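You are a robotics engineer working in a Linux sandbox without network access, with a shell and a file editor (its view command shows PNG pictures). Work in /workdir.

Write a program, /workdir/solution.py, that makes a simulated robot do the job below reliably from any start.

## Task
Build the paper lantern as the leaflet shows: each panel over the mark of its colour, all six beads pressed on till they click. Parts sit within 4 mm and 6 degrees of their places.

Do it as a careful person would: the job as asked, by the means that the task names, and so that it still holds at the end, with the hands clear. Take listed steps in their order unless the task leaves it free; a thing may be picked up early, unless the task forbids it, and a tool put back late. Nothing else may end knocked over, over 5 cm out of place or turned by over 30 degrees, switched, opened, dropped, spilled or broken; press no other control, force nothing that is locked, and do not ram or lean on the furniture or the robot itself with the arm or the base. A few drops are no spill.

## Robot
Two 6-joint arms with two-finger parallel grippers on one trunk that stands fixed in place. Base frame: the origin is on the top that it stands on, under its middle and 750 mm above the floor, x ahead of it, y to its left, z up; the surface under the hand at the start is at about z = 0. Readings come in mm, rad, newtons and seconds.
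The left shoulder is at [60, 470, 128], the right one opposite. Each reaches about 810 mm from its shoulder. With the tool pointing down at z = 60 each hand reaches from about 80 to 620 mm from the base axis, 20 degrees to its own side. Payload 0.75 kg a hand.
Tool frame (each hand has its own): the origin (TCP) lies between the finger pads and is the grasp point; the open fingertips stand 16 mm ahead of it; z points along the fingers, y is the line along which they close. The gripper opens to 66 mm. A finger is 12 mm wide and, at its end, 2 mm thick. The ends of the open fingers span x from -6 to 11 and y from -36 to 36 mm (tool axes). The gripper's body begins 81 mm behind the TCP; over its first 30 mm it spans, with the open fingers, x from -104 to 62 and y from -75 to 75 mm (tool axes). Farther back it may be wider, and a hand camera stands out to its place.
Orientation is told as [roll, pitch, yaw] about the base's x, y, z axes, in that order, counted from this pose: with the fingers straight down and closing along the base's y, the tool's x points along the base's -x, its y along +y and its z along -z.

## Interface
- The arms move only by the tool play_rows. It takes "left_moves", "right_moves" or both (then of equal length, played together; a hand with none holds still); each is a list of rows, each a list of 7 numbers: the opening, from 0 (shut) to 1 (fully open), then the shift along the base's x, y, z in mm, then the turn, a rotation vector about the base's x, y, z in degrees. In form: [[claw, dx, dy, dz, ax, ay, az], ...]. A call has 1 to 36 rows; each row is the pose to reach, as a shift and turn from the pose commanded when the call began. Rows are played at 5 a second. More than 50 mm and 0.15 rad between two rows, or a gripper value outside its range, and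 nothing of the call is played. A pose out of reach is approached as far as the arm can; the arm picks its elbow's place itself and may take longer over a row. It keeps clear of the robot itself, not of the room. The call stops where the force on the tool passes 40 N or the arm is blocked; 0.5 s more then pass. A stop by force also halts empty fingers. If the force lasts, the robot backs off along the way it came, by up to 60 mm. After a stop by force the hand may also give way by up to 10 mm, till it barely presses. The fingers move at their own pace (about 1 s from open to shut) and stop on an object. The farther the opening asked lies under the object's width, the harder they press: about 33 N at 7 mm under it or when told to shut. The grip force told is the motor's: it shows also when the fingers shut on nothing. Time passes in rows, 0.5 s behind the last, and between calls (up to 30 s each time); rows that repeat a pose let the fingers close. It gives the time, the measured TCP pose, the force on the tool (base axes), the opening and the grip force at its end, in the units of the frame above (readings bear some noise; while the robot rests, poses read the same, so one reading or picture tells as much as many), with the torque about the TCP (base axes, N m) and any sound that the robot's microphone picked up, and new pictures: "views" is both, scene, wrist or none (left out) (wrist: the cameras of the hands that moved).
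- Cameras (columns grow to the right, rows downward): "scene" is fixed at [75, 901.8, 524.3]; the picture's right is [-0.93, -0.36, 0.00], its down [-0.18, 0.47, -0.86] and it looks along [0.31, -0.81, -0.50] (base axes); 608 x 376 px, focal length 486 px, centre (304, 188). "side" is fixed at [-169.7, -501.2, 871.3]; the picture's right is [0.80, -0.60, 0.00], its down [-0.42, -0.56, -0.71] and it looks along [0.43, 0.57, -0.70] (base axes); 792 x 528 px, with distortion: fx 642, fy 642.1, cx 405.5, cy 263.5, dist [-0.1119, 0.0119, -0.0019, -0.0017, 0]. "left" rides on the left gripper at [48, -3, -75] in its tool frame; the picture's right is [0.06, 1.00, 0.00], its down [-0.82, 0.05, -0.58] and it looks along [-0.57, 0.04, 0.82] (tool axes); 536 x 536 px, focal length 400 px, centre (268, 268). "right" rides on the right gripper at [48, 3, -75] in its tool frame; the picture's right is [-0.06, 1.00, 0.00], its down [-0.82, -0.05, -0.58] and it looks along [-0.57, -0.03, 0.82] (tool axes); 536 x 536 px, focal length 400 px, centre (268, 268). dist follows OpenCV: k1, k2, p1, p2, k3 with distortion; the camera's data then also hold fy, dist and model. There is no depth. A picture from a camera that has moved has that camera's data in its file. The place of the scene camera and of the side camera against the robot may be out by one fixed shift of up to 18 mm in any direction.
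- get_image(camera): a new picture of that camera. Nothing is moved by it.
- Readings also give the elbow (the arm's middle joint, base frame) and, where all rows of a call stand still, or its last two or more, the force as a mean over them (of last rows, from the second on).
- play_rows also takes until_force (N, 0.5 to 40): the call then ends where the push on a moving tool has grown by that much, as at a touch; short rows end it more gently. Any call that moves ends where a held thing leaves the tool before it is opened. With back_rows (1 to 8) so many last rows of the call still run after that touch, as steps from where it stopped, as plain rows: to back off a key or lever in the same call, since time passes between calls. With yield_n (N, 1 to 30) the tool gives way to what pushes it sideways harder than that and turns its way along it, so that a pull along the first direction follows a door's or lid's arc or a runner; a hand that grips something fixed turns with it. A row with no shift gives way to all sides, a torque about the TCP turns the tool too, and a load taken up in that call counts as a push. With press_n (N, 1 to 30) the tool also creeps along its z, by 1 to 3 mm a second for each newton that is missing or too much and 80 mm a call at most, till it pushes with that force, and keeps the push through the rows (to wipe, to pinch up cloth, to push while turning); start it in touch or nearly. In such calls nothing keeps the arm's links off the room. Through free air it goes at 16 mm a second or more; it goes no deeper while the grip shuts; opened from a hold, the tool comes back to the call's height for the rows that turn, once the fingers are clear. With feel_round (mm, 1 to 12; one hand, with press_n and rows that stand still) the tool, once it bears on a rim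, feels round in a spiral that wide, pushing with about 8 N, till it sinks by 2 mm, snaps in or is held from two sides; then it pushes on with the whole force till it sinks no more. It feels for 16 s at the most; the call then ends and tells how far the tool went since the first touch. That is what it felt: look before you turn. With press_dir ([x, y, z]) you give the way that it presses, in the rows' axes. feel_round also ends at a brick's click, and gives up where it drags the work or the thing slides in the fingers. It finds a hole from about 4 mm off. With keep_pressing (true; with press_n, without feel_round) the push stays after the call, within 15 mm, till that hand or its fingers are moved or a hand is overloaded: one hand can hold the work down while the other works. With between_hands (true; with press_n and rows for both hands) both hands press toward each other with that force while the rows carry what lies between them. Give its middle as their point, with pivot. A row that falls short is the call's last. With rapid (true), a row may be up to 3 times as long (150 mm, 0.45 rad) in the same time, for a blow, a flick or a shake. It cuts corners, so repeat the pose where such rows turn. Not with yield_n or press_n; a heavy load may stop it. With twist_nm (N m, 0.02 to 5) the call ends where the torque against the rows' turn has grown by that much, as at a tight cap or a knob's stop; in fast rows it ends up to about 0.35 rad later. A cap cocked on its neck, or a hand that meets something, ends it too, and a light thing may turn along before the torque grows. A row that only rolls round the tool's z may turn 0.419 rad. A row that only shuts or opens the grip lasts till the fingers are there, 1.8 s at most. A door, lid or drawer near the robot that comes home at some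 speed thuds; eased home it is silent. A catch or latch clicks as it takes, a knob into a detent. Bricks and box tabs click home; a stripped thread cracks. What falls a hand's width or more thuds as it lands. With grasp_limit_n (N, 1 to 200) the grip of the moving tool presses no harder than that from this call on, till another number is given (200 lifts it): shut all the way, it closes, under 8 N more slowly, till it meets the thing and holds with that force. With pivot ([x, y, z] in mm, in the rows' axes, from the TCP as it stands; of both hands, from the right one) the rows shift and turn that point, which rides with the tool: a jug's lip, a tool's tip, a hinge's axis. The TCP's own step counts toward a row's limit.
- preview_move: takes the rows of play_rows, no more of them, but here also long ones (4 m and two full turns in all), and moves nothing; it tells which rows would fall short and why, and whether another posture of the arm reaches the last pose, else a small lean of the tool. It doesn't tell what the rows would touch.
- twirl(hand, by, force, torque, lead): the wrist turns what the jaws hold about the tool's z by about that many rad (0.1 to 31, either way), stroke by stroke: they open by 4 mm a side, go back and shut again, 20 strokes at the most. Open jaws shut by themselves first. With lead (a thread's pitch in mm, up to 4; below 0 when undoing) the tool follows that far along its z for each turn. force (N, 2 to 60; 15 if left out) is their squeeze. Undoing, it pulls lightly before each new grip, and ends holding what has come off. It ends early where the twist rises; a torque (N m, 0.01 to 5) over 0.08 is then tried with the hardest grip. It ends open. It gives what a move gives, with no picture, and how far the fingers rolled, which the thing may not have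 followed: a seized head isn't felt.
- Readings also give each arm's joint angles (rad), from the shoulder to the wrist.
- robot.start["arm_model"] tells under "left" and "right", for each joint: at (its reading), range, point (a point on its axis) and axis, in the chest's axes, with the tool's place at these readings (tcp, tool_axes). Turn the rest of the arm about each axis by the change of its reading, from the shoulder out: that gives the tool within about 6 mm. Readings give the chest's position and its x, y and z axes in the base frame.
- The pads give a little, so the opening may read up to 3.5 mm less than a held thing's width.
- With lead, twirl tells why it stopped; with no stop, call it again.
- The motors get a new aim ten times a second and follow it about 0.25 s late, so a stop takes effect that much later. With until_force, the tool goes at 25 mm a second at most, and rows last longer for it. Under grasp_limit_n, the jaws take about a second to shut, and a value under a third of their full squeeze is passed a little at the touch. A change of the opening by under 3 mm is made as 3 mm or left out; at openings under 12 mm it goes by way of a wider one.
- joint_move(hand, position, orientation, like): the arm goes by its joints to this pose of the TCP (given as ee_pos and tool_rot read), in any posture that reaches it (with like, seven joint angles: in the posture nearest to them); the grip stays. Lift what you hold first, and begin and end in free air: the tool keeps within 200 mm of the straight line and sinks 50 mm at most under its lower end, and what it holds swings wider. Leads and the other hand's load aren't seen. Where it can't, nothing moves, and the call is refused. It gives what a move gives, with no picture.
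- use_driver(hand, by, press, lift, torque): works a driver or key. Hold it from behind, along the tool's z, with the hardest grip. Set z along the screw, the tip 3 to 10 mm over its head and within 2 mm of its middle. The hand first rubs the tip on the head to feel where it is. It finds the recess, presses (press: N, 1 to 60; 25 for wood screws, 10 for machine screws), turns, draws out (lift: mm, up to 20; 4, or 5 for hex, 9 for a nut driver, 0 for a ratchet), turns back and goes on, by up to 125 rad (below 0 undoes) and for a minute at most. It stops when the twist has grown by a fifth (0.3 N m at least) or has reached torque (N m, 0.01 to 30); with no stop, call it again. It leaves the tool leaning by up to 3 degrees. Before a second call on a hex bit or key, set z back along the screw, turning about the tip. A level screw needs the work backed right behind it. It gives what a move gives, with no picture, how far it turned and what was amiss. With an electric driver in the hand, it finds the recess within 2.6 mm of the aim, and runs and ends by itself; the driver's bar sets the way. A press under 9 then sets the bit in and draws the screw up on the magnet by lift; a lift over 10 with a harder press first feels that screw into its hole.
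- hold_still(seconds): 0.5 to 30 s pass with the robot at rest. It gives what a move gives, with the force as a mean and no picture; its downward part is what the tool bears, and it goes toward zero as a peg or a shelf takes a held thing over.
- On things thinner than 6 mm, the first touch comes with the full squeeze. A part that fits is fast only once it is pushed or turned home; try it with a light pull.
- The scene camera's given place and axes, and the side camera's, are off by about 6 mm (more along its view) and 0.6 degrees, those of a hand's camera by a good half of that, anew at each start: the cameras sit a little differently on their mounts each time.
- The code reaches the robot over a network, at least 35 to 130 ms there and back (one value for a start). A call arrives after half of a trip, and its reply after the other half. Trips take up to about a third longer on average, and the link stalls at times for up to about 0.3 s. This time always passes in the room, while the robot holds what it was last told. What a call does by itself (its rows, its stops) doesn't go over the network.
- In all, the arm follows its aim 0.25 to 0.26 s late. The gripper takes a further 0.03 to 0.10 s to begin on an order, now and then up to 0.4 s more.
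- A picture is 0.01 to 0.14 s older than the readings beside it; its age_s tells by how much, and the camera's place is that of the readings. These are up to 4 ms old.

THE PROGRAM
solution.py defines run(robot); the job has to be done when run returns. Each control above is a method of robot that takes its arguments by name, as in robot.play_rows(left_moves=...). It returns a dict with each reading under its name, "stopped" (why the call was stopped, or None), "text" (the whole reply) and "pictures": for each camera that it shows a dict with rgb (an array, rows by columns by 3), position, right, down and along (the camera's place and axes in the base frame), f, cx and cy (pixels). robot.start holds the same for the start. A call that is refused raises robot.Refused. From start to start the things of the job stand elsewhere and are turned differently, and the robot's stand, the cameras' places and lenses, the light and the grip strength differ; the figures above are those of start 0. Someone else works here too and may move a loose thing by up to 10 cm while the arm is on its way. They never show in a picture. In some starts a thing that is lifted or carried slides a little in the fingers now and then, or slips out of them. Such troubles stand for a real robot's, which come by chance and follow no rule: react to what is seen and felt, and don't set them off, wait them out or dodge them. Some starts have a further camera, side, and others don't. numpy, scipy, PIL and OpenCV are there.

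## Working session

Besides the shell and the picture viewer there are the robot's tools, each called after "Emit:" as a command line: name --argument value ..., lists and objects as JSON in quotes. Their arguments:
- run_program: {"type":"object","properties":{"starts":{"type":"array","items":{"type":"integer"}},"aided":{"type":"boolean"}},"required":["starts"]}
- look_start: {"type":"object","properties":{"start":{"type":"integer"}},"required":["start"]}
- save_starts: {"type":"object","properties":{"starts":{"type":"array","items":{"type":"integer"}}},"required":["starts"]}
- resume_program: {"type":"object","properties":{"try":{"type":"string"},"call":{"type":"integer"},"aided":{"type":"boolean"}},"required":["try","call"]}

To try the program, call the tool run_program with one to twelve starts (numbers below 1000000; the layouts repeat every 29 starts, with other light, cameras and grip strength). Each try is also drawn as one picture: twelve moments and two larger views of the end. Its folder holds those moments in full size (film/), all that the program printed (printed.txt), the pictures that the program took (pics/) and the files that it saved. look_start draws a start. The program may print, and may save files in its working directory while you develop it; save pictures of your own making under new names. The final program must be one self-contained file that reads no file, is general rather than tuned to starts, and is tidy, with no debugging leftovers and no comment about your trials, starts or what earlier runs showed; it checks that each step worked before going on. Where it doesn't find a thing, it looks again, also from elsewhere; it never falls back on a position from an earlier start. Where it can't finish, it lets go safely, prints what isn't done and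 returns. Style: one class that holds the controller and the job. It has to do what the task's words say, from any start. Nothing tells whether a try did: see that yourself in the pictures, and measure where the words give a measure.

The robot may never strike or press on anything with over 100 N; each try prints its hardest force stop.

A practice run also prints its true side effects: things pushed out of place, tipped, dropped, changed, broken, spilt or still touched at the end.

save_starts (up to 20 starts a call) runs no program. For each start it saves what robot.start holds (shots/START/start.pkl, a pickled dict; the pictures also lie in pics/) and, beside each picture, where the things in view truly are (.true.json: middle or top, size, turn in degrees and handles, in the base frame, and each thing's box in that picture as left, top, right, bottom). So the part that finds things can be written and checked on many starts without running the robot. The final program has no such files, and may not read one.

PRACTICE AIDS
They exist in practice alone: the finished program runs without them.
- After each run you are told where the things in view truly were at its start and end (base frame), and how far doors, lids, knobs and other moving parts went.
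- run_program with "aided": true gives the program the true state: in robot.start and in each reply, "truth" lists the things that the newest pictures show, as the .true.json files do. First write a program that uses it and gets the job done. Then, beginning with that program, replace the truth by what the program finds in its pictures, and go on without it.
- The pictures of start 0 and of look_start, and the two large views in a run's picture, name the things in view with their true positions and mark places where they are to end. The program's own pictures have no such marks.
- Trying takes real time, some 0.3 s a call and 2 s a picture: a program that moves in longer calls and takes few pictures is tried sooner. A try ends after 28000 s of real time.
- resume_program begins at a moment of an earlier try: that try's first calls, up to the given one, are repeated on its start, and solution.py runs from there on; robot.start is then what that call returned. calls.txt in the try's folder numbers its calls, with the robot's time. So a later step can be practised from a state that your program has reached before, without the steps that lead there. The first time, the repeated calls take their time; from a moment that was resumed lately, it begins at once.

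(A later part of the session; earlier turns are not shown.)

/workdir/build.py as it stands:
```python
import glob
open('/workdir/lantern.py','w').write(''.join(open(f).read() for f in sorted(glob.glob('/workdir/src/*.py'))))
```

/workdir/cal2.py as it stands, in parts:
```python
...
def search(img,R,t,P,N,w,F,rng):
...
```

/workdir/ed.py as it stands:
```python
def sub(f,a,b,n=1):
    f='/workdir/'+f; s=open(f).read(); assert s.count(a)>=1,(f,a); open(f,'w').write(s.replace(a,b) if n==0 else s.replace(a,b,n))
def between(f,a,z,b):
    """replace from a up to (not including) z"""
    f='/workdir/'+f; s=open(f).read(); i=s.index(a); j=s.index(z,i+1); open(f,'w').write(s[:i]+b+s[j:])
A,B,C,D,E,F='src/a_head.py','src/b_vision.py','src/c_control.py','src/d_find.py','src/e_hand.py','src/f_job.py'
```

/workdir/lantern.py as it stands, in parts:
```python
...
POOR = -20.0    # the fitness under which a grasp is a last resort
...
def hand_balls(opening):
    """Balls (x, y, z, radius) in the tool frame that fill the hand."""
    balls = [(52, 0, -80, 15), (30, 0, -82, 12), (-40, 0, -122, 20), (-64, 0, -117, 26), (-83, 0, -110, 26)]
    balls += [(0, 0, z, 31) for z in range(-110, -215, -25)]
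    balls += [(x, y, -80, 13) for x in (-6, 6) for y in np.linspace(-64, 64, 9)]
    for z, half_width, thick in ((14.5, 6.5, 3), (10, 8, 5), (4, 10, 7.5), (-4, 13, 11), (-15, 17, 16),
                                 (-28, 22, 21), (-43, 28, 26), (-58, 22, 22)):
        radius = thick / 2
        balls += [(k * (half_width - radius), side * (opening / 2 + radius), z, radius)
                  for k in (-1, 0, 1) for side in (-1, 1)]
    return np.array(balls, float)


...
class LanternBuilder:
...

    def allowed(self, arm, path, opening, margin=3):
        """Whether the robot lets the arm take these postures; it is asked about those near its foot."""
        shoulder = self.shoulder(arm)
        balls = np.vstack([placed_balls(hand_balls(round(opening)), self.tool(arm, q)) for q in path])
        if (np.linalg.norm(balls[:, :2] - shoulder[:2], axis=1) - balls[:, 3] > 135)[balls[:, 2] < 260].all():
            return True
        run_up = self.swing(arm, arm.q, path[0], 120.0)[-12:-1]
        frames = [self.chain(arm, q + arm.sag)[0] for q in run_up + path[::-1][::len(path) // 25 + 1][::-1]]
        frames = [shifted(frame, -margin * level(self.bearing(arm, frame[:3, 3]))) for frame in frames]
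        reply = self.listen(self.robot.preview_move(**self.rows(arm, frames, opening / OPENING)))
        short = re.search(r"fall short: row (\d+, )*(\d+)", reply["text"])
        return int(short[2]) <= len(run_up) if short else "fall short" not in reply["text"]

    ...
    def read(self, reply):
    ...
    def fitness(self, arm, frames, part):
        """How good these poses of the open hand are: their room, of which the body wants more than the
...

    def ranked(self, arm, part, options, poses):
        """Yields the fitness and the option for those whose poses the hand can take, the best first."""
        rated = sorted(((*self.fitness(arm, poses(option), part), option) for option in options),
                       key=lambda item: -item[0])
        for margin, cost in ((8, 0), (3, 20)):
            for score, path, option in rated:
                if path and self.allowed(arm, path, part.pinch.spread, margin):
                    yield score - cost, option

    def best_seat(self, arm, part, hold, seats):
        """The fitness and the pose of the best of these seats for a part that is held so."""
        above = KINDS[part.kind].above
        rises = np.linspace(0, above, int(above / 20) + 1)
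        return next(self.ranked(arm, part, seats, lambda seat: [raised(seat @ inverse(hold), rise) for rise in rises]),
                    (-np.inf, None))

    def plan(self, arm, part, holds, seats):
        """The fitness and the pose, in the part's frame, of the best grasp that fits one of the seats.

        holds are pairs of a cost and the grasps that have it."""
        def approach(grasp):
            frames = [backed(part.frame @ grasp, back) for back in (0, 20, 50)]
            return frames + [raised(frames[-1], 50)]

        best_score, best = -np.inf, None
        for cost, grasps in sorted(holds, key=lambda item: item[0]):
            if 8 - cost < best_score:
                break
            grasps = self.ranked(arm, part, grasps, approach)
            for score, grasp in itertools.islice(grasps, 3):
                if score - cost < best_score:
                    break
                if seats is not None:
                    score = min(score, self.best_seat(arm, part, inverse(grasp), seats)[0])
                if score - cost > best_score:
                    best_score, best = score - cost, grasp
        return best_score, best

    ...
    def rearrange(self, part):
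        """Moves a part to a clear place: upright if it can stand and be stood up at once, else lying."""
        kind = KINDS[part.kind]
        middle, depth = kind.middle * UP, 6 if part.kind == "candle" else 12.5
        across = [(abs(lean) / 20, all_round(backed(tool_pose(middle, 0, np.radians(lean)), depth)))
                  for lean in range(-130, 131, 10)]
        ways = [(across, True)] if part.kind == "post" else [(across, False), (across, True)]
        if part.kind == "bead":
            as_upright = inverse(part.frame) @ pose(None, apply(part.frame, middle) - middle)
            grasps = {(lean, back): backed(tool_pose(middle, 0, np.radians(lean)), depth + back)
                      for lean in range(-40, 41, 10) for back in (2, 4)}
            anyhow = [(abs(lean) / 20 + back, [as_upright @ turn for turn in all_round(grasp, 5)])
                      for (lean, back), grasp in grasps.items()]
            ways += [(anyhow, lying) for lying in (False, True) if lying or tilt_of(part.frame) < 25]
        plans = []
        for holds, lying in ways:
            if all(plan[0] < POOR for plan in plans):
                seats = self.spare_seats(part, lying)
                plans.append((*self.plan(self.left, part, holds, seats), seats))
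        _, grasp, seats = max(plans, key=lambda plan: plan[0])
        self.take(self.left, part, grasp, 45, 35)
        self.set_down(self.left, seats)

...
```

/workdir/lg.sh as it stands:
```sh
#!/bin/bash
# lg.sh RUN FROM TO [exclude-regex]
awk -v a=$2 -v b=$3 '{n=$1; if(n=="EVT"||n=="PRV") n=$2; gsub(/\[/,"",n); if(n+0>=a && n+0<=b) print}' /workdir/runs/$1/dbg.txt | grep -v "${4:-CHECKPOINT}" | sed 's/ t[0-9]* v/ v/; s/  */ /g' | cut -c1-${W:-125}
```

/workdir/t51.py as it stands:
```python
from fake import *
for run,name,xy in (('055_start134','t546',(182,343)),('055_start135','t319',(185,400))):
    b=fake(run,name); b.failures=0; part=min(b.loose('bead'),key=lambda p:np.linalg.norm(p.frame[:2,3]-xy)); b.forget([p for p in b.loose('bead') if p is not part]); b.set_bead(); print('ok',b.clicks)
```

View /workdir/v/a.png

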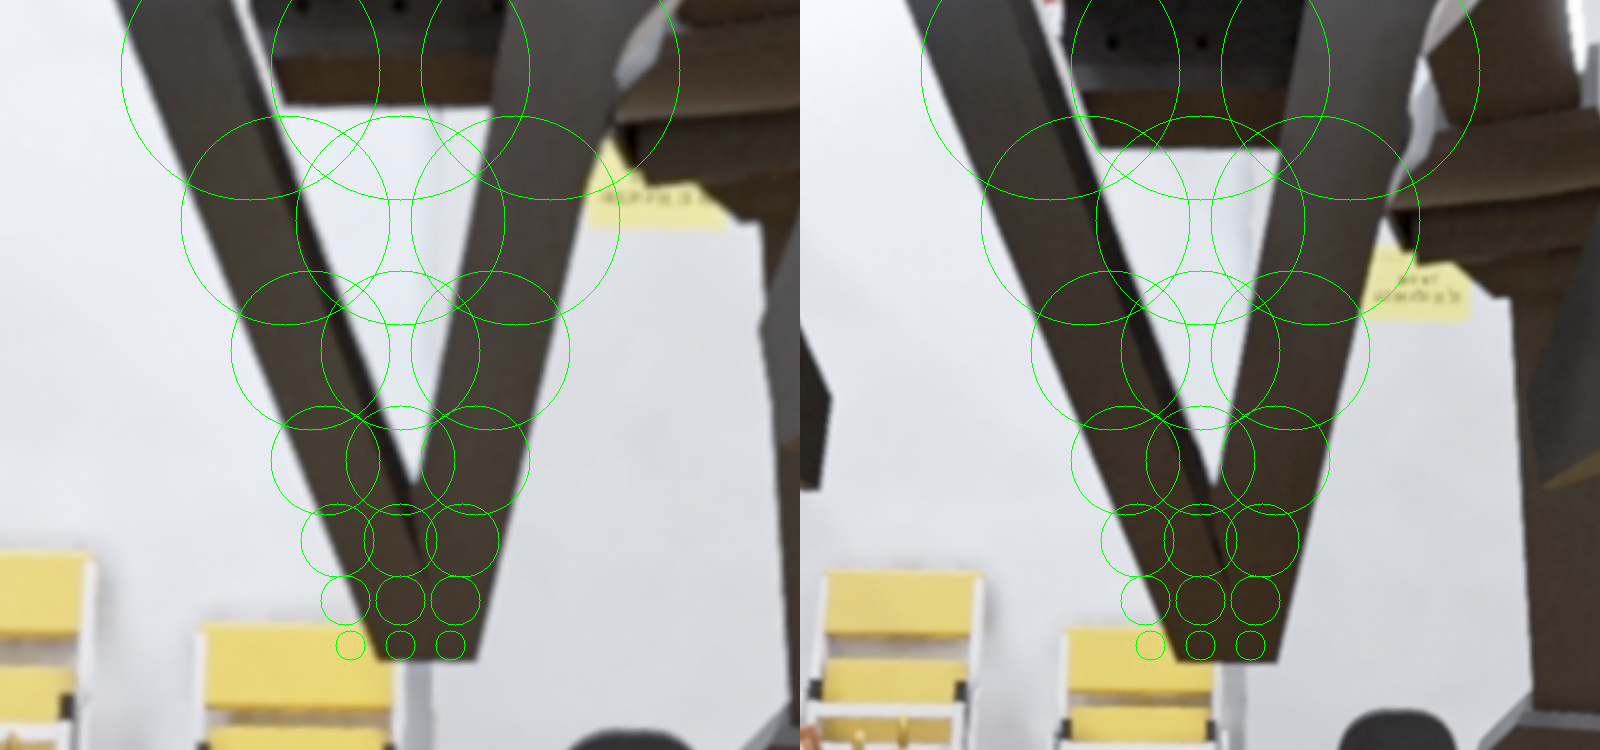

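```bash
cd /workdir; cat > e51.py <<'EOF'
from ed import *
between(A,'''    for z, half_width, thick in''','''    return np.array(balls, float)''','''    for z, thick in ((14.5, 3), (10, 5), (4, 7.5), (-4, 11), (-15, 16), (-28, 21), (-43, 26), (-58, 22)):
        radius = thick / 2
        balls += [(x, side * (opening / 2 + radius), z, radius) for side in (-1, 1)
                  for x in np.linspace(0.41 * z - 9.2 + radius, 11.8 - 0.24 * z - radius, 3)]
''')
between(E,'''    def ranked(self''','''    def best_seat(''','''    def ranked(self, arm, part, options, poses, least=-np.inf):
        """Yields the fitness and the option for those whose poses the hand can take, the best first.

        Those that the robot only just allows come last."""
        rated = sorted(((*self.fitness(arm, poses(option), part), option) for option in options),
                       key=lambda item: -item[0])
        tight = []
        for score, path, option in rated:
            if score > least and self.allowed(arm, path, part.pinch.spread, 2):
                if self.allowed(arm, path, part.pinch.spread, 8):
                    yield score, option
                else:
                    tight.append((score + POOR, option))
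        yield from tight

''')
sub(E,"grasps = self.ranked(arm, part, grasps, approach)","grasps = self.ranked(arm, part, grasps, approach, best_score + cost)")
sub(E,"for lean in range(-40, 41, 10) for back in (2, 4)}","for lean in range(-50, 51, 10) for back in (2, 4, 6)}")
sub(E,"anyhow = [(abs(lean) / 20 + back,","anyhow = [(abs(lean) / 20 + back ** 2 / 4,")
sub(C,"def allowed(self, arm, path, opening, margin=3):","def allowed(self, arm, path, opening, margin=2):")
EOF
python3 e51.py; python3 build.py; python3 t51.py; python3 t49.py | tail -12
```

```text
rearranged bead 86 -> 90 cpu 4
rearranged bead 90 -> 0 cpu 2
ok 1
ok 2
depth 16
 -50   bo  bo  be  bo  bo  be  fo  fo   q   q   q   q   q  fo  fo  fo  bo  ro  po  po  po  bo  bo  bo
 -40   -4  bo  bo  bo  bo  fo  fo  fo   q   q   q   q   q  fo  fo  fo  bo  bo  ro  ro  ro  bo  bo  bo
 -30   -2  -3  bo  bo  bo  fo  fo  fo  fo   q   q   q   q  fo  fo  fo  bo  bo  po  ro  po  bo  bo  -3
 -20   -1  -3  bo  bo  bo  fo  fo  fo  fo  fo   q  fo  fo  fo  fo  fo  bo  bo  bo  bo  bo  bo  bo  -2
 -10   -1  -2  bo  bo  bo  fo  bo  bo  fo  fo   q  fo  fo  -6  bo  fo  bo  bo  bo  bo  bo  bo  bo  -2
   0   -0  -2  bo  bo  bo  bo  bo  bo  bo  fo   q  fo  fo  bo  bo  bo  bo  bo  bo  bo  bo  bo  bo  -1
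  10   -3  -3  bo  fo  bo  bo  bo  bo  bo  bo   q   q  -7  bo  bo  bo  bo  fo  bo  bo  bo  fo  fo  fo
  20   fo  fo  fo  fo  bo  bo  bo  bo  bo   q   q   q  bo  bo  bo  bo  bo  fo  fo  fo  fo  fo  fo  fo
  30    q  fo  fo  fo  bo  bo  bo  bo  bo   q   q   q   q  bo  bo  bo  bo  fo  fo  fo  fo   q   q   q
  40    q  fo  fo  fo  bo  bo  ro  ro  ro   q   q   q   q  bo  bo  bo  bo  fo  fo  fo   q   q   q   q
  50    q  fo  fo  fo  bo  ro  po  ro   q   q   q   q   q   q  bo  bo  bo  bo  fo  fo   q   q   q   q
```

Emit:
run_program --starts '[137,128,149]' --aided true

```text
start 137: the program ran to its end; ended at 1824 s after 1043 calls; force stops 10, the hardest at 49 N; side effects: none; picture: runs/064_start137/film.png
truly, at the start (base frame, mm): lantern base middle [266.0, 194.0, 20.0], turned 86.0 degrees; bamboo post middle [469.0, 506.0, 90.0], turned -90.0 degrees; bamboo post middle [469.0, 431.0, 90.0], turned -90.0 degrees; bamboo post middle [469.0, 356.0, 90.0], turned -90.0 degrees; bamboo post middle [409.0, 505.0, 90.0], turned -90.0 degrees; bamboo post middle [409.0, 430.0, 90.0], turned -90.0 degrees; bamboo post middle [409.0, 355.0, 90.0], turned -90.0 degrees; battery candle middle [279.0, 436.0, 42.0], turned -66.0 degrees; lantern roof middle [190.0, -152.0, 30.0], turned 167.0 degrees; red lantern panel middle [476.0, -60.0, 84.0], turned -88.0 degrees; yellow lantern panel middle [430.0, -62.0, 84.0], turned -88.0 degrees; green lantern panel middle [384.0, -64.0, 84.0], turned -88.0 degrees; red lantern panel middle [433.0, -152.0, 84.0], turned -88.0 degrees; yellow lantern panel middle [387.0, -154.0, 84.0], turned -88.0 degrees; green lantern panel middle [479.0, -150.0, 84.0], turned -88.0 degrees; gold bead middle [240.0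, 382.0, 18.0], turned 43.0 degrees
truly, at the end (base frame, mm): lantern base middle [234.0, 187.0, 20.0], turned 111.0 degrees; bamboo post middle [153.0, 201.0, 90.0], turned -120.0 degrees; bamboo post middle [181.0, 123.0, 90.0], turned -140.0 degrees; bamboo post middle [262.0, 110.0, 90.0], turned -120.0 degrees; bamboo post middle [205.0, 264.0, 90.0], turned -120.0 degrees; bamboo post middle [285.0, 250.0, 90.0], turned -100.0 degrees; bamboo post middle [314.0, 173.0, 90.0], turned -100.0 degrees; battery candle middle [233.0, 187.0, 66.0], turned -111.0 degrees; lantern roof middle [234.0, 187.0, 174.0], turned -129.0 degrees; red lantern panel middle [167.0, 161.0, 100.0], turned -69.0 degrees; yellow lantern panel middle [246.0, 257.0, 100.0], turned -9.0 degrees; green lantern panel middle [288.0, 141.0, 100.0], turned -129.0 degrees; red lantern panel middle [300.0, 211.0, 100.0], turned -70.0 degrees; yellow lantern panel middle [223.0, 117.0, 100.0], turned -9.0 degrees; green lantern panel middle [178.0, 231.0, 100.0], turned -130.0 degrees; gold bead middle [263.0, 111.0, 169.0], turned 37.0 degrees
Trouble 163 the candle is not where it was
Trouble 536 the bead has slipped out of the fingers
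Trouble 733 the lantern is not where it was
Trouble 760 the lantern is not where it was
Trouble 785 the lantern is not where it was
The lantern is built.

start 128: the program ran to its end; ended at 1440 s after 846 calls; force stops 0; side effects: none; picture: runs/064_start128/film.png
truly, at the start (base frame, mm): lantern base middle [295.0, 192.0, 20.0], turned -88.0 degrees; bamboo post middle [470.0, 505.0, 90.0], turned -90.0 degrees; bamboo post middle [470.0, 430.0, 90.0], turned -90.0 degrees; bamboo post middle [470.0, 355.0, 90.0], turned -90.0 degrees; bamboo post middle [410.0, 505.0, 90.0], turned -90.0 degrees; bamboo post middle [410.0, 430.0, 90.0], turned -90.0 degrees; bamboo post middle [410.0, 355.0, 90.0], turned -90.0 degrees; battery candle middle [290.0, 438.0, 42.0], turned -21.0 degrees; lantern roof middle [224.0, -154.0, 30.0], turned 170.0 degrees; red lantern panel middle [481.0, -59.0, 84.0], turned -88.0 degrees; yellow lantern panel middle [435.0, -60.0, 84.0], turned -88.0 degrees; green lantern panel middle [389.0, -62.0, 84.0], turned -88.0 degrees; red lantern panel middle [438.0, -150.0, 84.0], turned -88.0 degrees; yellow lantern panel middle [392.0, -152.0, 84.0], turned -88.0 degrees; green lantern panel middle [484.0, -149.0, 84.0], turned -88.0 degrees; gold bead middle [177.0, 513.0, 9.0], turned 95.0 degrees
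truly, at the end (base frame, mm): lantern base middle [295.0, 192.0, 20.0], turned -88.0 degrees; bamboo post middle [223.0, 231.0, 90.0], turned -139.0 degrees; bamboo post middle [226.0, 149.0, 90.0], turned -138.0 degrees; bamboo post middle [298.0, 110.0, 90.0], turned -138.0 degrees; bamboo post middle [293.0, 274.0, 90.0], turned -138.0 degrees; bamboo post middle [365.0, 235.0, 90.0], turned -136.0 degrees; bamboo post middle [368.0, 153.0, 90.0], turned -118.0 degrees; battery candle middle [296.0, 192.0, 66.0], turned -91.0 degrees; lantern roof middle [295.0, 192.0, 174.0], turned -148.0 degrees; red lantern panel middle [224.0, 189.0, 100.0], turned -89.0 degrees; yellow lantern panel middle [329.0, 255.0, 100.0], turned -28.0 degrees; green lantern panel middle [333.0, 132.0, 100.0], turned 31.0 degrees; red lantern panel middle [366.0, 194.0, 100.0], turned -89.0 degrees; yellow lantern panel middle [262.0, 129.0, 100.0], turned -27.0 degrees; green lantern panel middle [259.0, 253.0, 100.0], turned 32.0 degrees; gold bead middle [226.0, 149.0, 170.0], turned -155.0 degrees
The lantern is built.

start 149: the program ran to its end; ended at 1469 s after 1034 calls; force stops 0; side effects: none; picture: runs/064_start149/film.png
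truly, at the start (base frame, mm): lantern base middle [221.0, 70.0, 20.0], turned 11.0 degrees; bamboo post middle [470.0, 455.0, 90.0], turned -90.0 degrees; bamboo post middle [470.0, 380.0, 90.0], turned -90.0 degrees; bamboo post middle [470.0, 305.0, 90.0], turned -90.0 degrees; bamboo post middle [410.0, 455.0, 90.0], turned -90.0 degrees; bamboo post middle [410.0, 380.0, 90.0], turned -90.0 degrees; bamboo post middle [410.0, 305.0, 90.0], turned -90.0 degrees; battery candle middle [210.0, 282.0, 42.0], turned -98.0 degrees; lantern roof middle [253.0, -251.0, 30.0], turned 85.0 degrees; red lantern panel middle [469.0, -122.0, 84.0], turned -89.0 degrees; yellow lantern panel middle [423.0, -122.0, 84.0], turned -89.0 degrees; green lantern panel middle [377.0, -123.0, 84.0], turned -89.0 degrees; red lantern panel middle [424.0, -212.0, 84.0], turned -89.0 degrees; yellow lantern panel middle [378.0, -213.0, 84.0], turned -89.0 degrees; green lantern panel middle [470.0, -212.0, 84.0], turned -89.0 degrees; gold bead middle [362.0, 474.0, 18.0], turned -166.0 degrees
truly, at the end (base frame, mm): lantern base middle [221.0, 70.0, 20.0], turned 11.0 degrees; bamboo post middle [168.0, 132.0, 90.0], turned -161.0 degrees; bamboo post middle [141.0, 55.0, 90.0], turned -165.0 degrees; bamboo post middle [194.0, -7.0, 90.0], turned -162.0 degrees; bamboo post middle [248.0, 148.0, 90.0], turned -158.0 degrees; bamboo post middle [302.0, 86.0, 90.0], turned -139.0 degrees; bamboo post middle [275.0, 9.0, 90.0], turned -140.0 degrees; battery candle middle [220.0, 69.0, 66.0], turned -131.0 degrees; lantern roof middle [221.0, 70.0, 174.0], turned -109.0 degrees; red lantern panel middle [208.0, 140.0, 100.0], turned 10.0 degrees; yellow lantern panel middle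 [154.0, 94.0, 100.0], turned -108.0 degrees; green lantern panel middle [167.0, 24.0, 100.0], turned -50.0 degrees; red lantern panel middle [235.0, 1.0, 100.0], turned 10.0 degrees; yellow lantern panel middle [288.0, 47.0, 100.0], turned -109.0 degrees; green lantern panel middle [274.0, 118.0, 100.0], turned -49.0 degrees; gold bead middle [168.0, 132.0, 170.0], turned 125.0 degrees
Trouble 255 the bead is not where it was
The lantern is built.
```

```bash
cd /workdir; grep "TROUBLE\|EVT\|CHECKPOINT" runs/064_start137/dbg.txt | grep -v "heard: snap'\]" | sed 's/(the readings.*//; s/ t[0-9]* v/ v/' | cut -c1-150
```

```text
[0 v0] CHECKPOINT s00
[52 v19] CHECKPOINT s01
[66 v22] CHECKPOINT s02
[82 v25] CHECKPOINT s03
[97 v28] CHECKPOINT s04
[112 v31] CHECKPOINT s05
[127 v34] CHECKPOINT s06
[163 v43] TROUBLE the candle is not where it was take:1543 < take_upright:1751 < set_candle:1812 < build:2071
[163 v43] CHECKPOINT t163
[202 v54] CHECKPOINT s07
[251 v71] CHECKPOINT s08
[308 v79] CHECKPOINT s09
[361 v87] CHECKPOINT s10
[393 v95] CHECKPOINT s11
[432 v103] CHECKPOINT s12
EVT 536 836.6 stopped in row 6 (left hand): the held thing left the tool; the commanded pose is now the measured one ['heard: thud', 'stopped in row 6
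[536 v118] TROUBLE the bead has slipped out of the fingers check_grip:1013 < send:1000 < follow:1023 < travel:1038 < go:1043 < put:1614 < set_bead:184
[536 v118] CHECKPOINT t536
[581 v131] CHECKPOINT s13
EVT 653 1030.6 None ['heard: pop']
[660 v146] CHECKPOINT s14
[697 v152] CHECKPOINT s15
[733 v160] TROUBLE the lantern is not where it was aim:1591 < insert_panel:2006 < set_panel:1891 < build:2071
[733 v160] CHECKPOINT t733
EVT 754 1240.8 None ['heard: pop']
[760 v167] TROUBLE the lantern is not where it was aim:1591 < insert_panel:2006 < set_panel:1891 < build:2071
[760 v167] CHECKPOINT t760
EVT 779 1291.3 None ['heard: pop']
[785 v174] TROUBLE the lantern is not where it was aim:1591 < insert_panel:2006 < set_panel:1891 < build:2071
[785 v174] CHECKPOINT t785
[808 v179] CHECKPOINT s16
[841 v185] CHECKPOINT s17
[876 v191] CHECKPOINT s18
[911 v197] CHECKPOINT s19
[944 v203] CHECKPOINT s20
EVT 956 1675.3 stopped in row 7 (left hand): the force on the tool passed its limit at 43 N 
EVT 958 1678.0 stopped in row 6 (left hand): the force on the tool passed its limit at 43 N 
EVT 973 1703.0 stopped in row 7 (left hand): the force on the tool passed its limit at 40 N 
EVT 975 1705.7 stopped in row 6 (left hand): the force on the tool passed its limit at 44 N 
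EVT 990 1730.7 stopped in row 7 (left hand): the force on the tool passed its limit at 41 N 
EVT 992 1733.5 stopped in row 6 (left hand): the force on the tool passed its limit at 49 N 
EVT 1007 1758.8 stopped in row 7 (left hand): the force on the tool passed its limit at 41 N 
EVT 1009 1761.5 stopped in row 6 (left hand): the force on the tool passed its limit at 44 N 
EVT 1023 1784.0 stopped in row 7 (left hand): the force on the tool passed its limit at 40 N 
EVT 1025 1786.8 stopped in row 6 (left hand): the force on the tool passed its limit at 45 N 
[1043 v209] CHECKPOINT end
```

```bash
cd /workdir; W=140 ./lg.sh 064_start137 432 545 'CHECKPOINT\|settle\|fit bead' | grep -v "^PRV" | cut -c1-130; echo ....; W=140 ./lg.sh 064_start137 581 812 'CHECKPOINT\|settle\|fit bead\|plan' | grep -v "^PRV" | cut -c1-130
```

```text
[432 v103] locate verify bead 1 share 0.75 good 44 [-0.2 0.1 -0. ] [ 0.1 1.5 -0.2]
[463 v107] identify bead True [174.3 490.8 5.3] tilt 79
[463 v107] plan left bead [174. 491. 5.] score -inf lean False cpu 1.1
[463 v107] plan left bead [174. 491. 5.] score -inf lean False cpu 1.1
[467 v107] plan left bead [174. 491. 5.] score -15.8 lean 118 cpu 10.0
[471 v108] locate take bead 1 share 0.48 good 28 [ 0. -0.1 0. ] [ 0. 0.5 -0.1]
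[474 v108] slide lag [-0.3 -1.4 -0.2] [2.4, -0.4, 1.6] open 26.9
[475 v108] grip left 0 -> 17.1 33.0
[481 v109] locate check_hold bead 1 share 0.80 good 30 [-4.4 -3.7 2.5] [0.6 0.3 1.2]
[481 v109] hold bead [ 0.5 -6.3 -0.7] [ 1.5 0.1 -0.3] open 17.1
[483 v109] slide lag [-0.4 0.6 1.3] [0.9, 0.2, 6.5] open 17.1
[484 v109] grip left 27.0 -> 27.2 0.0
[491 v112] identify bead True [312.9 363.9 14.9] tilt 85
[495 v112] plan left bead [313. 364. 15.] score -8.1 lean 40 cpu 2.1
[499 v113] locate take bead 1 share 0.68 good 44 [-0.1 -0.1 -0. ] [ 0.3 -0. -0.2]
[502 v113] slide lag [ 0.5 0.6 -0.1] [-3.8, 0.9, 1.5] open 27.2
[503 v113] grip left 0 -> 16.8 32.8
[511 v114] locate check_hold bead 1 share 0.81 good 28 [-0. -0.1 0. ] [-0.4 0.1 -0.8]
[511 v114] hold bead [ 0. -0.1 -0.1] [ 0.6 -0.3 0.7] open 16.8
[514 v114] slide lag [0.4 0. 1.6] [0.0, 1.2, 6.1] open 16.8
[515 v114] grip left 27.0 -> 26.6 0.0
[523 v117] identify bead True [309.6 374. 7.4] tilt 0
[523 v117] plan left bead [310. 374. 7.] score -2.4 lean 0 cpu 5.1
[528 v118] locate take bead 1 share 0.64 good 38 [-0.3 -0.7 -0. ] [ 0.3 -0.2 -0.2]
[531 v118] slide lag [-0.4 0.2 0.5] [1.1, -1.2, 2.1] open 26.9
[532 v118] grip left 0 -> 16.8 32.9
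EVT 536 836.6 stopped in row 6 (left hand): the held thing left the tool; the commanded pose is now the measured one ['heard: thud
[536 v118] TROUBLE the bead has slipped out of the fingers check_grip:1013 < send:1000 < follow:1023 < travel:1038 < go:1043 < put
[538 v118] grip left 66.0 -> 65.5 0.0
....
[581 v131] locate verify bead 1 share 0.66 good 38 [-0.1 -0.2 -0. ] [ 0.3 -0.8 -0.8]
[593 v134] identify bead True [267.6 575.3 8.1] tilt 89
[596 v135] locate take bead 1 share 0.52 good 32 [-0. -0. -0.] [-0.9 -0.6 -0. ]
[599 v135] slide lag [-0.1 -0.8 0.9] [0.2, -1.1, 3.2] open 26.6
[600 v135] grip left 0 -> 16.8 33.1
[603 v136] locate check_hold bead 1 share 0.67 good 24 [3.1 4.5 0. ] [-0.5 -0.5 0.3]
[603 v136] hold bead [0.6 5.4 0.5] [ 0.2 -0.4 -0.5] open 16.8
[605 v136] slide lag [ 0.5 -0.1 3.7] [3.1, -2.3, 10.3] open 16.8
[606 v136] grip left 27.0 -> 26.9 0.1
[615 v139] identify bead True [312.3 372.7 7.5] tilt 0
[622 v140] locate take bead 1 share 0.54 good 32 [-0.2 -0.2 0. ] [ 0. 0.1 -0.1]
[624 v140] slide lag [-0.1 0.2 1. ] [1.0, -0.5, 2.6] open 26.9
[625 v140] grip left 0 -> 15.7 33.1
[630 v141] fit roof 1 share 0.58 good 62 [-0. -0. 0.4] [ 0.6 -0.7 0.4]
[630 v141] locate check_hold bead 1 share 0.76 good 25 [-1.3 -0.7 0.1] [ 0.3 -1.1 0.5]
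[630 v141] hold bead [ 0.2 -1.5 -0.2] [-0.2 -0.5 -0.7] open 15.7
[633 v141] slide lag [-0.7 -0.1 0.3] [1.0, -1.5, 2.1] open 15.7
[634 v141] slide lag [ 0. -1.1 3. ] [0.3, -1.2, 7.6] open 15.7
[636 v141] push 14 [43.3 71. 9.7] [0.3, 0.6, -0.9] open 15.7
[638 v141] push 20 [46.2 71.5 9.8] [1.6, -1.9, 0.7] open 15.7
[640 v141] push 26 [47.9 74.2 9. ] [-1.0, -1.7, 0.9] open 15.7
EVT 641 1014.9 None ['heard: snap']
[642 v141] push 32 [50.5 75.5 6.7] [1.0, -2.3, 0.2] open 15.7
[644 v141] grip left 24 -> 23.5 0.1
[645 v141] push 12 [186.72 253.87 176.27] [1.4, -1.6, 1.3] open 23.5
[646 v141] grip left 30 -> 30.5 0.1
[650 v143] slide lag [-0.6 -0.1 0.9] [-0.9, -0.7, 2.2] open 30.5
[651 v143] grip left 0 -> 0.0 26.0
EVT 653 1030.6 None ['heard: pop']
[653 v143] grip left 24 -> 23.8 0.1
[654 v143] push 12 [188.67 257.65 176.07] [1.3, -0.3, -0.1] open 23.8
EVT 655 1033.2 None ['heard: snap']
[655 v143] grip left 30 -> 29.7 0.0
[660 v146] locate verify bead 1 share 0.63 good 37 [-0.2 0.2 0. ] [-2. -1.8 0.1]
[662 v146] grip left 66.0 -> 65.8 0.1
[664 v147] locate take panel 1 share 0.52 good 45 [-0.9 -0.3 0.2] [ 0.2 -2. -0.3]
[667 v147] slide lag [ 0.3 -0.7 -0.8] [0.1, -0.2, 2.6] open 26.0
[668 v147] grip right 0 -> 10.9 33.6
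[673 v148] locate hand_over panel 1 share 0.66 good 62 [ 1.3 -0.2 -0.6] [3.3 4.6 1.7]
[676 v148] slide lag [ 0.3 0.1 -1.2] [0.9, 0.4, 2.8] open 25.8
[677 v148] grip left 0 -> 10.9 33.1
[678 v148] grip right 26.0 -> 25.8 0.1
[680 v148] grip right 66.0 -> 65.8 0.1
[687 v151] fit roof 1 share 0.67 good 95 [ 0. -0. 0.6] [ 0.9 0.7 -0.8]
[687 v151] fit roof 1 share 0.52 good 130 [ 0. -0. 0.1] [-1.1 0.6 1.2]
[687 v151] fit roof 1 share 0.57 good 160 [-0. 0. 0.2] [-1. -0.8 0.4]
[687 v151] locate check_hold panel 3 share 0.50 good 223 [-0.5 1. 0.6] [-1.7 -2.5 -2.1]
[687 v151] hold panel [ 0.8 -0.7 -0.9] [0.1 0.4 2.2] open 10.9
[692 v151] glide True [ 1.2 23.1 152.9] [-5.4, 3.9, -5.0] open 10.9
[693 v151] glide True [ -2.5 18.3 154.9] [0.3, 0.0, 1.9] open 10.9
[694 v151] glide True [ -1.6 17.7 156. ] [0.9, -0.6, 2.8] open 10.9
[695 v151] grip left 26.0 -> 25.5 0.1
[697 v152] locate verify panel 1 share 0.63 good 50 [ 0.2 -0.5 0.2] [0.8 0. 0.8]
[699 v152] grip left 66.0 -> 65.8 0.1
[701 v153] locate take panel 1 share 0.54 good 48 [-0.5 0.1 0.2] [-0.5 -1.9 0. ]
[705 v153] slide lag [0.7 0.2 0.3] [-5.0, -3.1, -1.0] open 25.8
[706 v153] grip right 0 -> 10.9 33.4
[711 v154] locate hand_over panel 1 share 0.70 good 70 [ 1. 0.3 -0.5] [2.2 3.7 0.6]
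[713 v154] slide lag [-0.2 0.6 -0.4] [0.8, -0.5, 3.5] open 25.8
[714 v154] grip left 0 -> 10.9 33.0
[715 v154] grip right 26.0 -> 25.8 0.1
[717 v154] grip right 66.0 -> 65.8 0.0
[724 v157] fit roof 1 share 0.74 good 105 [-0. -0. -0.5] [ 0.3 -1.1 0.8]
[724 v157] fit roof 1 share 0.61 good 149 [ 0. -0. 0.2] [-1.1 0.3 -0.4]
[724 v157] fit roof 1 share 0.56 good 78 [ 0. -0. 0.4] [-0.6 0.4 -0.8]
[724 v157] locate check_hold panel 3 share 0.48 good 169 [-1.1 0.9 0.5] [-1.3 -2.1 0.3]
[724 v157] hold panel [ 0.7 -1.2 -0.9] [ 1.1 0.4 -0.3] open 10.9
[727 v157] glide False [ 0.1 21.2 159.6] [-3.1, 9.1, 8.4] open 11.2
[733 v160] fit roof 1 share 0.09 good 14 [-0. -0. -0.1] [-1.1 -0.1 0. ]
[733 v160] locate register roof 1 share 0.17 good 28 [-0. -0. -0.2] [-5.4 -3.5 0. ]
[733 v160] TROUBLE the lantern is not where it was aim:1591 < insert_panel:2006 < set_panel:1891 < build:2071
[749 v164] fit roof 1 share 0.74 good 107 [-0. -0. 0.] [1.6 0.1 0.7]
[749 v164] fit roof 1 share 0.61 good 147 [ 0. 0. -0.] [-0.7 -0.6 0. ]
[749 v164] fit roof 1 share 0.54 good 81 [ 0. -0. 0.] [-0.1 -0.1 -0.7]
[749 v164] locate check_hold panel 3 share 0.50 good 237 [-7.8 -1.4 0.7] [ 4. -20.2 4.6]
[749 v164] hold panel [-0.8 -8. -0.7] [-0.8 0.1 0.6] open 10.9
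EVT 754 1240.8 None ['heard: pop']
[754 v164] glide False [ -3.8 18.6 161. ] [-1.5, 4.6, 9.7] open 11.5
[760 v167] fit roof 1 share 0.08 good 13 [-0. 0. 0.2] [-0.2 -0.4 0. ]
[760 v167] locate register roof 1 share 0.14 good 25 [ 0. -0. -0.] [-5.1 -2.2 -0. ]
[760 v167] TROUBLE the lantern is not where it was aim:1591 < insert_panel:2006 < set_panel:1891 < build:2071
[776 v171] fit roof 1 share 0.73 good 112 [-0. -0. -0.] [1. 0.3 0.8]
[776 v171] fit roof 1 share 0.62 good 148 [ 0. -0. 0.1] [-1. 0.4 -0.3]
[776 v171] fit roof 1 share 0.51 good 75 [ 0. -0. 0.1] [-0.2 0.6 -0.7]
[776 v171] locate check_hold panel 3 share 0.54 good 192 [-6.8 -2. -0.2] [ 5. -16.4 5.6]
[776 v171] hold panel [-0.3 -7.2 0.1] [ 0.3 0.1 -1.6] open 10.9
EVT 779 1291.3 None ['heard: pop']
[779 v171] glide False [ -7.6 18. 158.3] [-2.8, 6.5, 8.8] open 11.2
EVT 780 1292.7 None ['heard: snap']
[785 v174] fit roof 1 share 0.06 good 10 [-0. -0. 0.] [-1.8 -1. 0. ]
[785 v174] locate register roof 1 share 0.12 good 22 [ 0. 0. -0.] [-4.4 0.3 -0.3]
[785 v174] TROUBLE the lantern is not where it was aim:1591 < insert_panel:2006 < set_panel:1891 < build:2071
[801 v178] fit roof 1 share 0.76 good 121 [-0. -0. -0.1] [0.9 0.5 0.7]
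[801 v178] fit roof 1 share 0.58 good 143 [ 0. -0. 0.1] [-0.8 0.3 -0.2]
[801 v178] fit roof 1 share 0.62 good 111 [-0. -0. 0.] [-0. -0. -0.5]
[801 v178] locate check_hold panel 3 share 0.54 good 189 [-8.5 -3.9 -0.4] [ 8.9 -20.8 7.6]
[801 v178] hold panel [-0.7 -9.4 0.4] [-0.1 -0.1 -1.2] open 10.9
[803 v178] glide True [ -5.8 14.2 149.7] [-2.1, 4.7, -4.2] open 10.9
[804 v178] glide True [ -4.6 12.5 150.6] [0.1, -0.1, 2.9] open 10.9
[805 v178] glide True [ -4.4 12.3 152.9] [0.8, -2.7, 9.3] open 10.9
[806 v178] grip left 26.0 -> 25.5 0.1
[808 v179] locate verify panel 1 share 0.69 good 55 [ 0. -0.2 -0.1] [-0.8 0.8 -0. ]
[810 v179] grip left 66.0 -> 65.8 0.0
[812 v180] locate take panel 1 share 0.67 good 62 [-0.1 0.4 -0.4] [-1.7 -0.9 0.1]
```

```bash
cd /workdir; cat t40.py; python3 t40.py 064_start137 156 157 158 159 160 161
```

```text
from dev import *
from lantern import *
import re
run=sys.argv[1]; V=views(run); ims=[]
for i in map(int,sys.argv[2:]):
    v=pic(V[i]); im=v['rgb'].copy()
    for k,F in v['parts']:
        if k in('panel','post') : im=draw(v,seen_from(v,lambda e:outline(SHAPES[k],e,3),F),col=(255,0,255),im=im)
    cv2.putText(im,str(i),(5,20),0,.7,(0,255,255),2); ims.append(im)
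sheet(ims,'a',3 if len(ims)!=4 else 4,.75)
```

View /workdir/v/a.png

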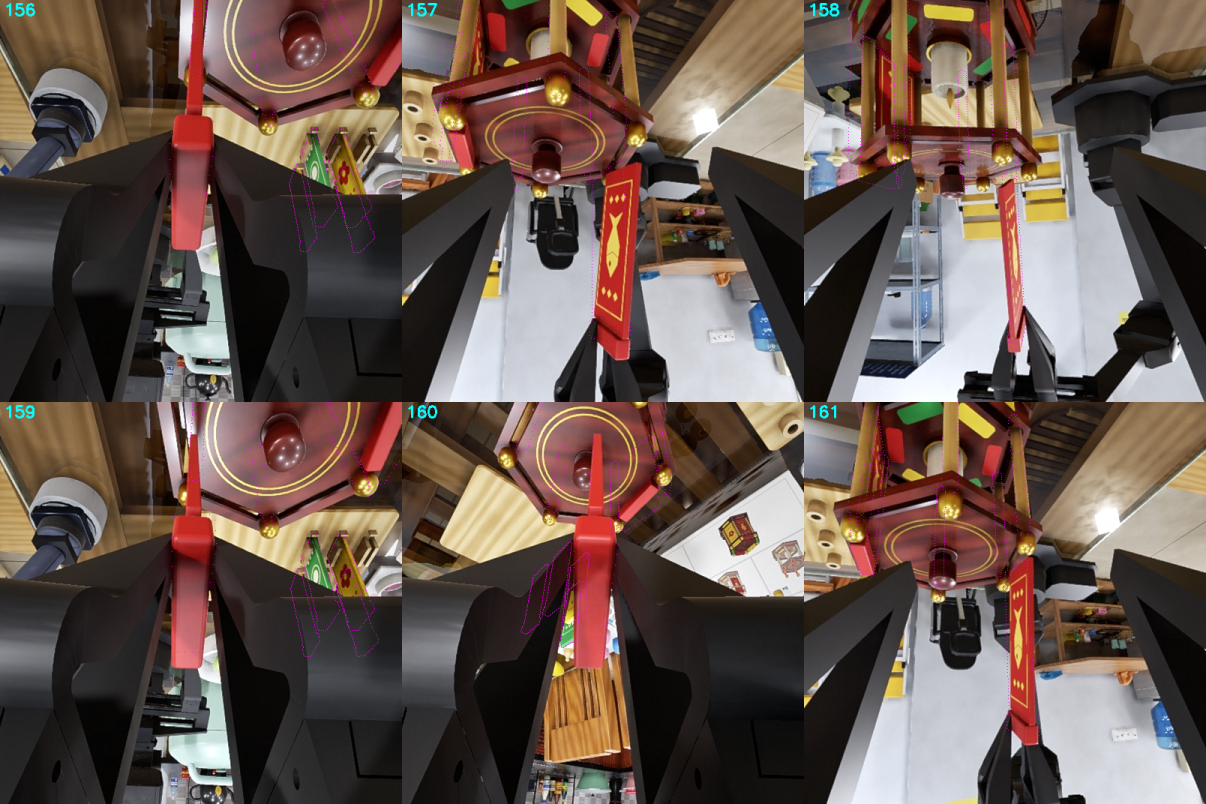

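```bash
cd /workdir; cat > t56.py <<'EOF'
import glob,re,numpy as np,sys
n=bad=0; rows=[]
for f in sorted(glob.glob('runs/*/dbg.txt')):
    if f<'runs/'+sys.argv[1]: continue
    L=open(f).read().split('\n'); s=''; first=False
    for l in L:
        if 'hold panel' in l: first=True; s+=' '
        m=re.search(r'glide (True|False)',l)
        if m: s+=('e' if first else '') + ('+' if m[1]=='True' else 'X'); n+=first; bad+=first and m[1]=='False'; first=False
        if 'pop' in l and 'EVT' in l: s+='P'
    if s.strip(): print(f[5:-8],s.replace('e+++','.').replace('  ',' '))
print(n,bad)
EOF
python3 t56.py 034
```

```text
034_start12  e++XXXXX+ e++XXX+
034_start17  . e++X+ . . e++XXXXX+ e++XXXXX+ . .
034_start5  . . . . . .
034_start8  . . . . . .
036_start103  e++X+X+X++ e++X++ e++X++ e++X++ e++X+X+X++ e++PX++
041_start120  . eX eX . . e++X+X++ e++X+X++ e++X+X++
041_start125  . . . e++X+X++ . .
041_start129  e++X+X++ . . e++X+X++ e++X+X++ e++X+X++
042_start139  . eX PeX PeX eX eX eX e++X+X+X+X+X+X+X+X+X++ e+XXXXXX+PX+PX+PX+PX+X+X++ e++X+X+X+X+X+X+X+X+X++ e++X+X+X+X+X+X+X+X+X++ 
042_start141  . . e++X++ . . .
042_start142  . . . . . .
044_start119  . .  .  e++X+X++ .
044_start122  . . . . . .
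044_start123  . e++X+X++  .  . e++X++
044_start126  . e++X+X++ . . .
045_start126  . .
046_start126  .
047_start126  e++X+X+X+X+X+X++ .
052_start127  . 
052_start130  . e++X+X++ e++X+X++
053_start130   . . .
055_start131  . . .  e++X+X++ . .
055_start134  . . .  e++X+X++ . eX  .
055_start135  . .P . e++X+X++ e++X++P .
055_start136  . e++X+X++ .  e++X+X+X+X+X+X++ . .
064_start128  . . . e++X+X++ . .
064_start137 P . eX PeX PeX . . . . .
064_start149  . .  . . . e++X+X++
150 12
```

```bash
cd /workdir; for r in 055_start135 036_start103; do grep -n "heard: pop" runs/$r/dbg.txt | cut -d: -f1 | while read n; do sed -n "$((n-2)),$((n+5))p" runs/$r/dbg.txt | cut -c1-120; echo; done; done; grep "heard" runs/064_start137/dbg.txt | tail -4 | cut -c1-60; grep -n "EVT 10[23]" runs/064_start137/dbg.txt | cut -c1-100;  tail -12 runs/064_start137/dbg.txt | cut -c1-120
```

```text
[858 t1157 v162]   glide True [ -0.2  19.6 150.4] [-0.4, -0.6, 2.5] open 10.7
[859 t1159 v162]   glide True [  2.2  17.3 155.1] [1.0, -0.6, 12.4] open 10.7
EVT 860 1160.5 None ['heard: pop, pop']
[860 t1160 v162]   grip left 26.0 -> 25.5 0.0
EVT 861 1162.3 None ['heard: snap, snap']
[862 t1162 v163]   locate verify panel 1 share 0.67 good 52 [-0.8 -0.6 -0.3] [ 0.  -0.2 -0.2]
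[862 t1162 v163] CHECKPOINT s16
[864 t1169 v163]   grip left 66.0 -> 65.9 0.1

[966 t1400 v180]   glide True [-19.6  -2.5 150.9] [-2.5, 5.5, -3.5] open 10.7
[967 t1402 v180]   glide True [-15.5  -3.4 155.4] [0.5, -2.1, 8.8] open 10.7
EVT 968 1403.3 None ['heard: pop']
[968 t1403 v180]   grip left 26.0 -> 25.5 0.0
EVT 969 1405.1 None ['heard: snap']
[970 t1405 v181]   locate verify panel 1 share 0.63 good 48 [-0.1  0.9 -0. ] [-3.4 -0.4  0.9]
[970 t1405 v181] CHECKPOINT s19
[972 t1411 v181]   grip left 66.0 -> 65.9 0.0

[757 t1220 v139]   glide True [-22.3 -10.7 161.4] [0.9, -4.6, 3.3] open 10.9
[758 t1224 v139]   glide True [-13.  -12.1 159.7] [-0.7, 2.7, 5.6] open 10.9
EVT 759 1225.8 None ['heard: pop']
[759 t1226 v139]   glide False [-13.5 -14.  168. ] [-5.2, 2.7, 16.7] open 10.9
EVT 760 1227.2 None ['heard: snap']
[760 t1227 v139]   glide True [-14.7 -12.7 163.1] [0.5, -0.4, -2.7] open 10.9
[761 t1229 v139]   glide True [-10.6 -11.7 162.4] [-2.1, 2.5, 6.2] open 10.9
[762 t1231 v139]   grip left 26.0 -> 25.8 0.0

EVT 754 1240.8 None ['heard: pop']
EVT 779 1291.3 None ['heard: pop']
EVT 780 1292.7 None ['heard: snap']
EVT 1037 1809.5 None ['heard: snap']
587:EVT 1023 1784.0 stopped in row 7 (left hand): the force on the tool passed its limit at 40 N (th
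589:EVT 1025 1786.8 stopped in row 6 (left hand): the force on the tool passed its limit at 45 N (th
598:EVT 1037 1809.5 None ['heard: snap']
[1028 t1791 v208]   grip left 27.0 -> 26.9 0.1
[1028 t1791 v208] plan left bead [147. 200. 160.] score 1.1 lean 0 cpu 1.1
[1030 t1797 v209]   locate thumb bead 1 share 0.39 good 23 [-0.  -0.1  0. ] [ 0.5  0.4 -0.1]
[1031 t1799 v209]   grip left 0 -> 0.0 25.5
[1033 t1802 v209]   settle 0.62 in 2
[1034 t1804 v209]   slide lag [ 1.  -0.6  1. ] [1.9, -1.3, 8.4] open 0.0
[1036 t1807 v209]   push 20 [149.15 202.6  194.93] [-0.2, 0.8, 0.8] open 0.0
EVT 1037 1809.5 None ['heard: snap']
[1038 t1811 v209]   push 30 [148.22 205.39 195.33] [-1.0, -1.2, 2.2] open 0.0
[1040 t1814 v209]   grip left 27.0 -> 26.9 0.0
[1042 t1820 v209]   grip left 66.0 -> 66.1 0.1
[1043 t1824 v209] CHECKPOINT end
```

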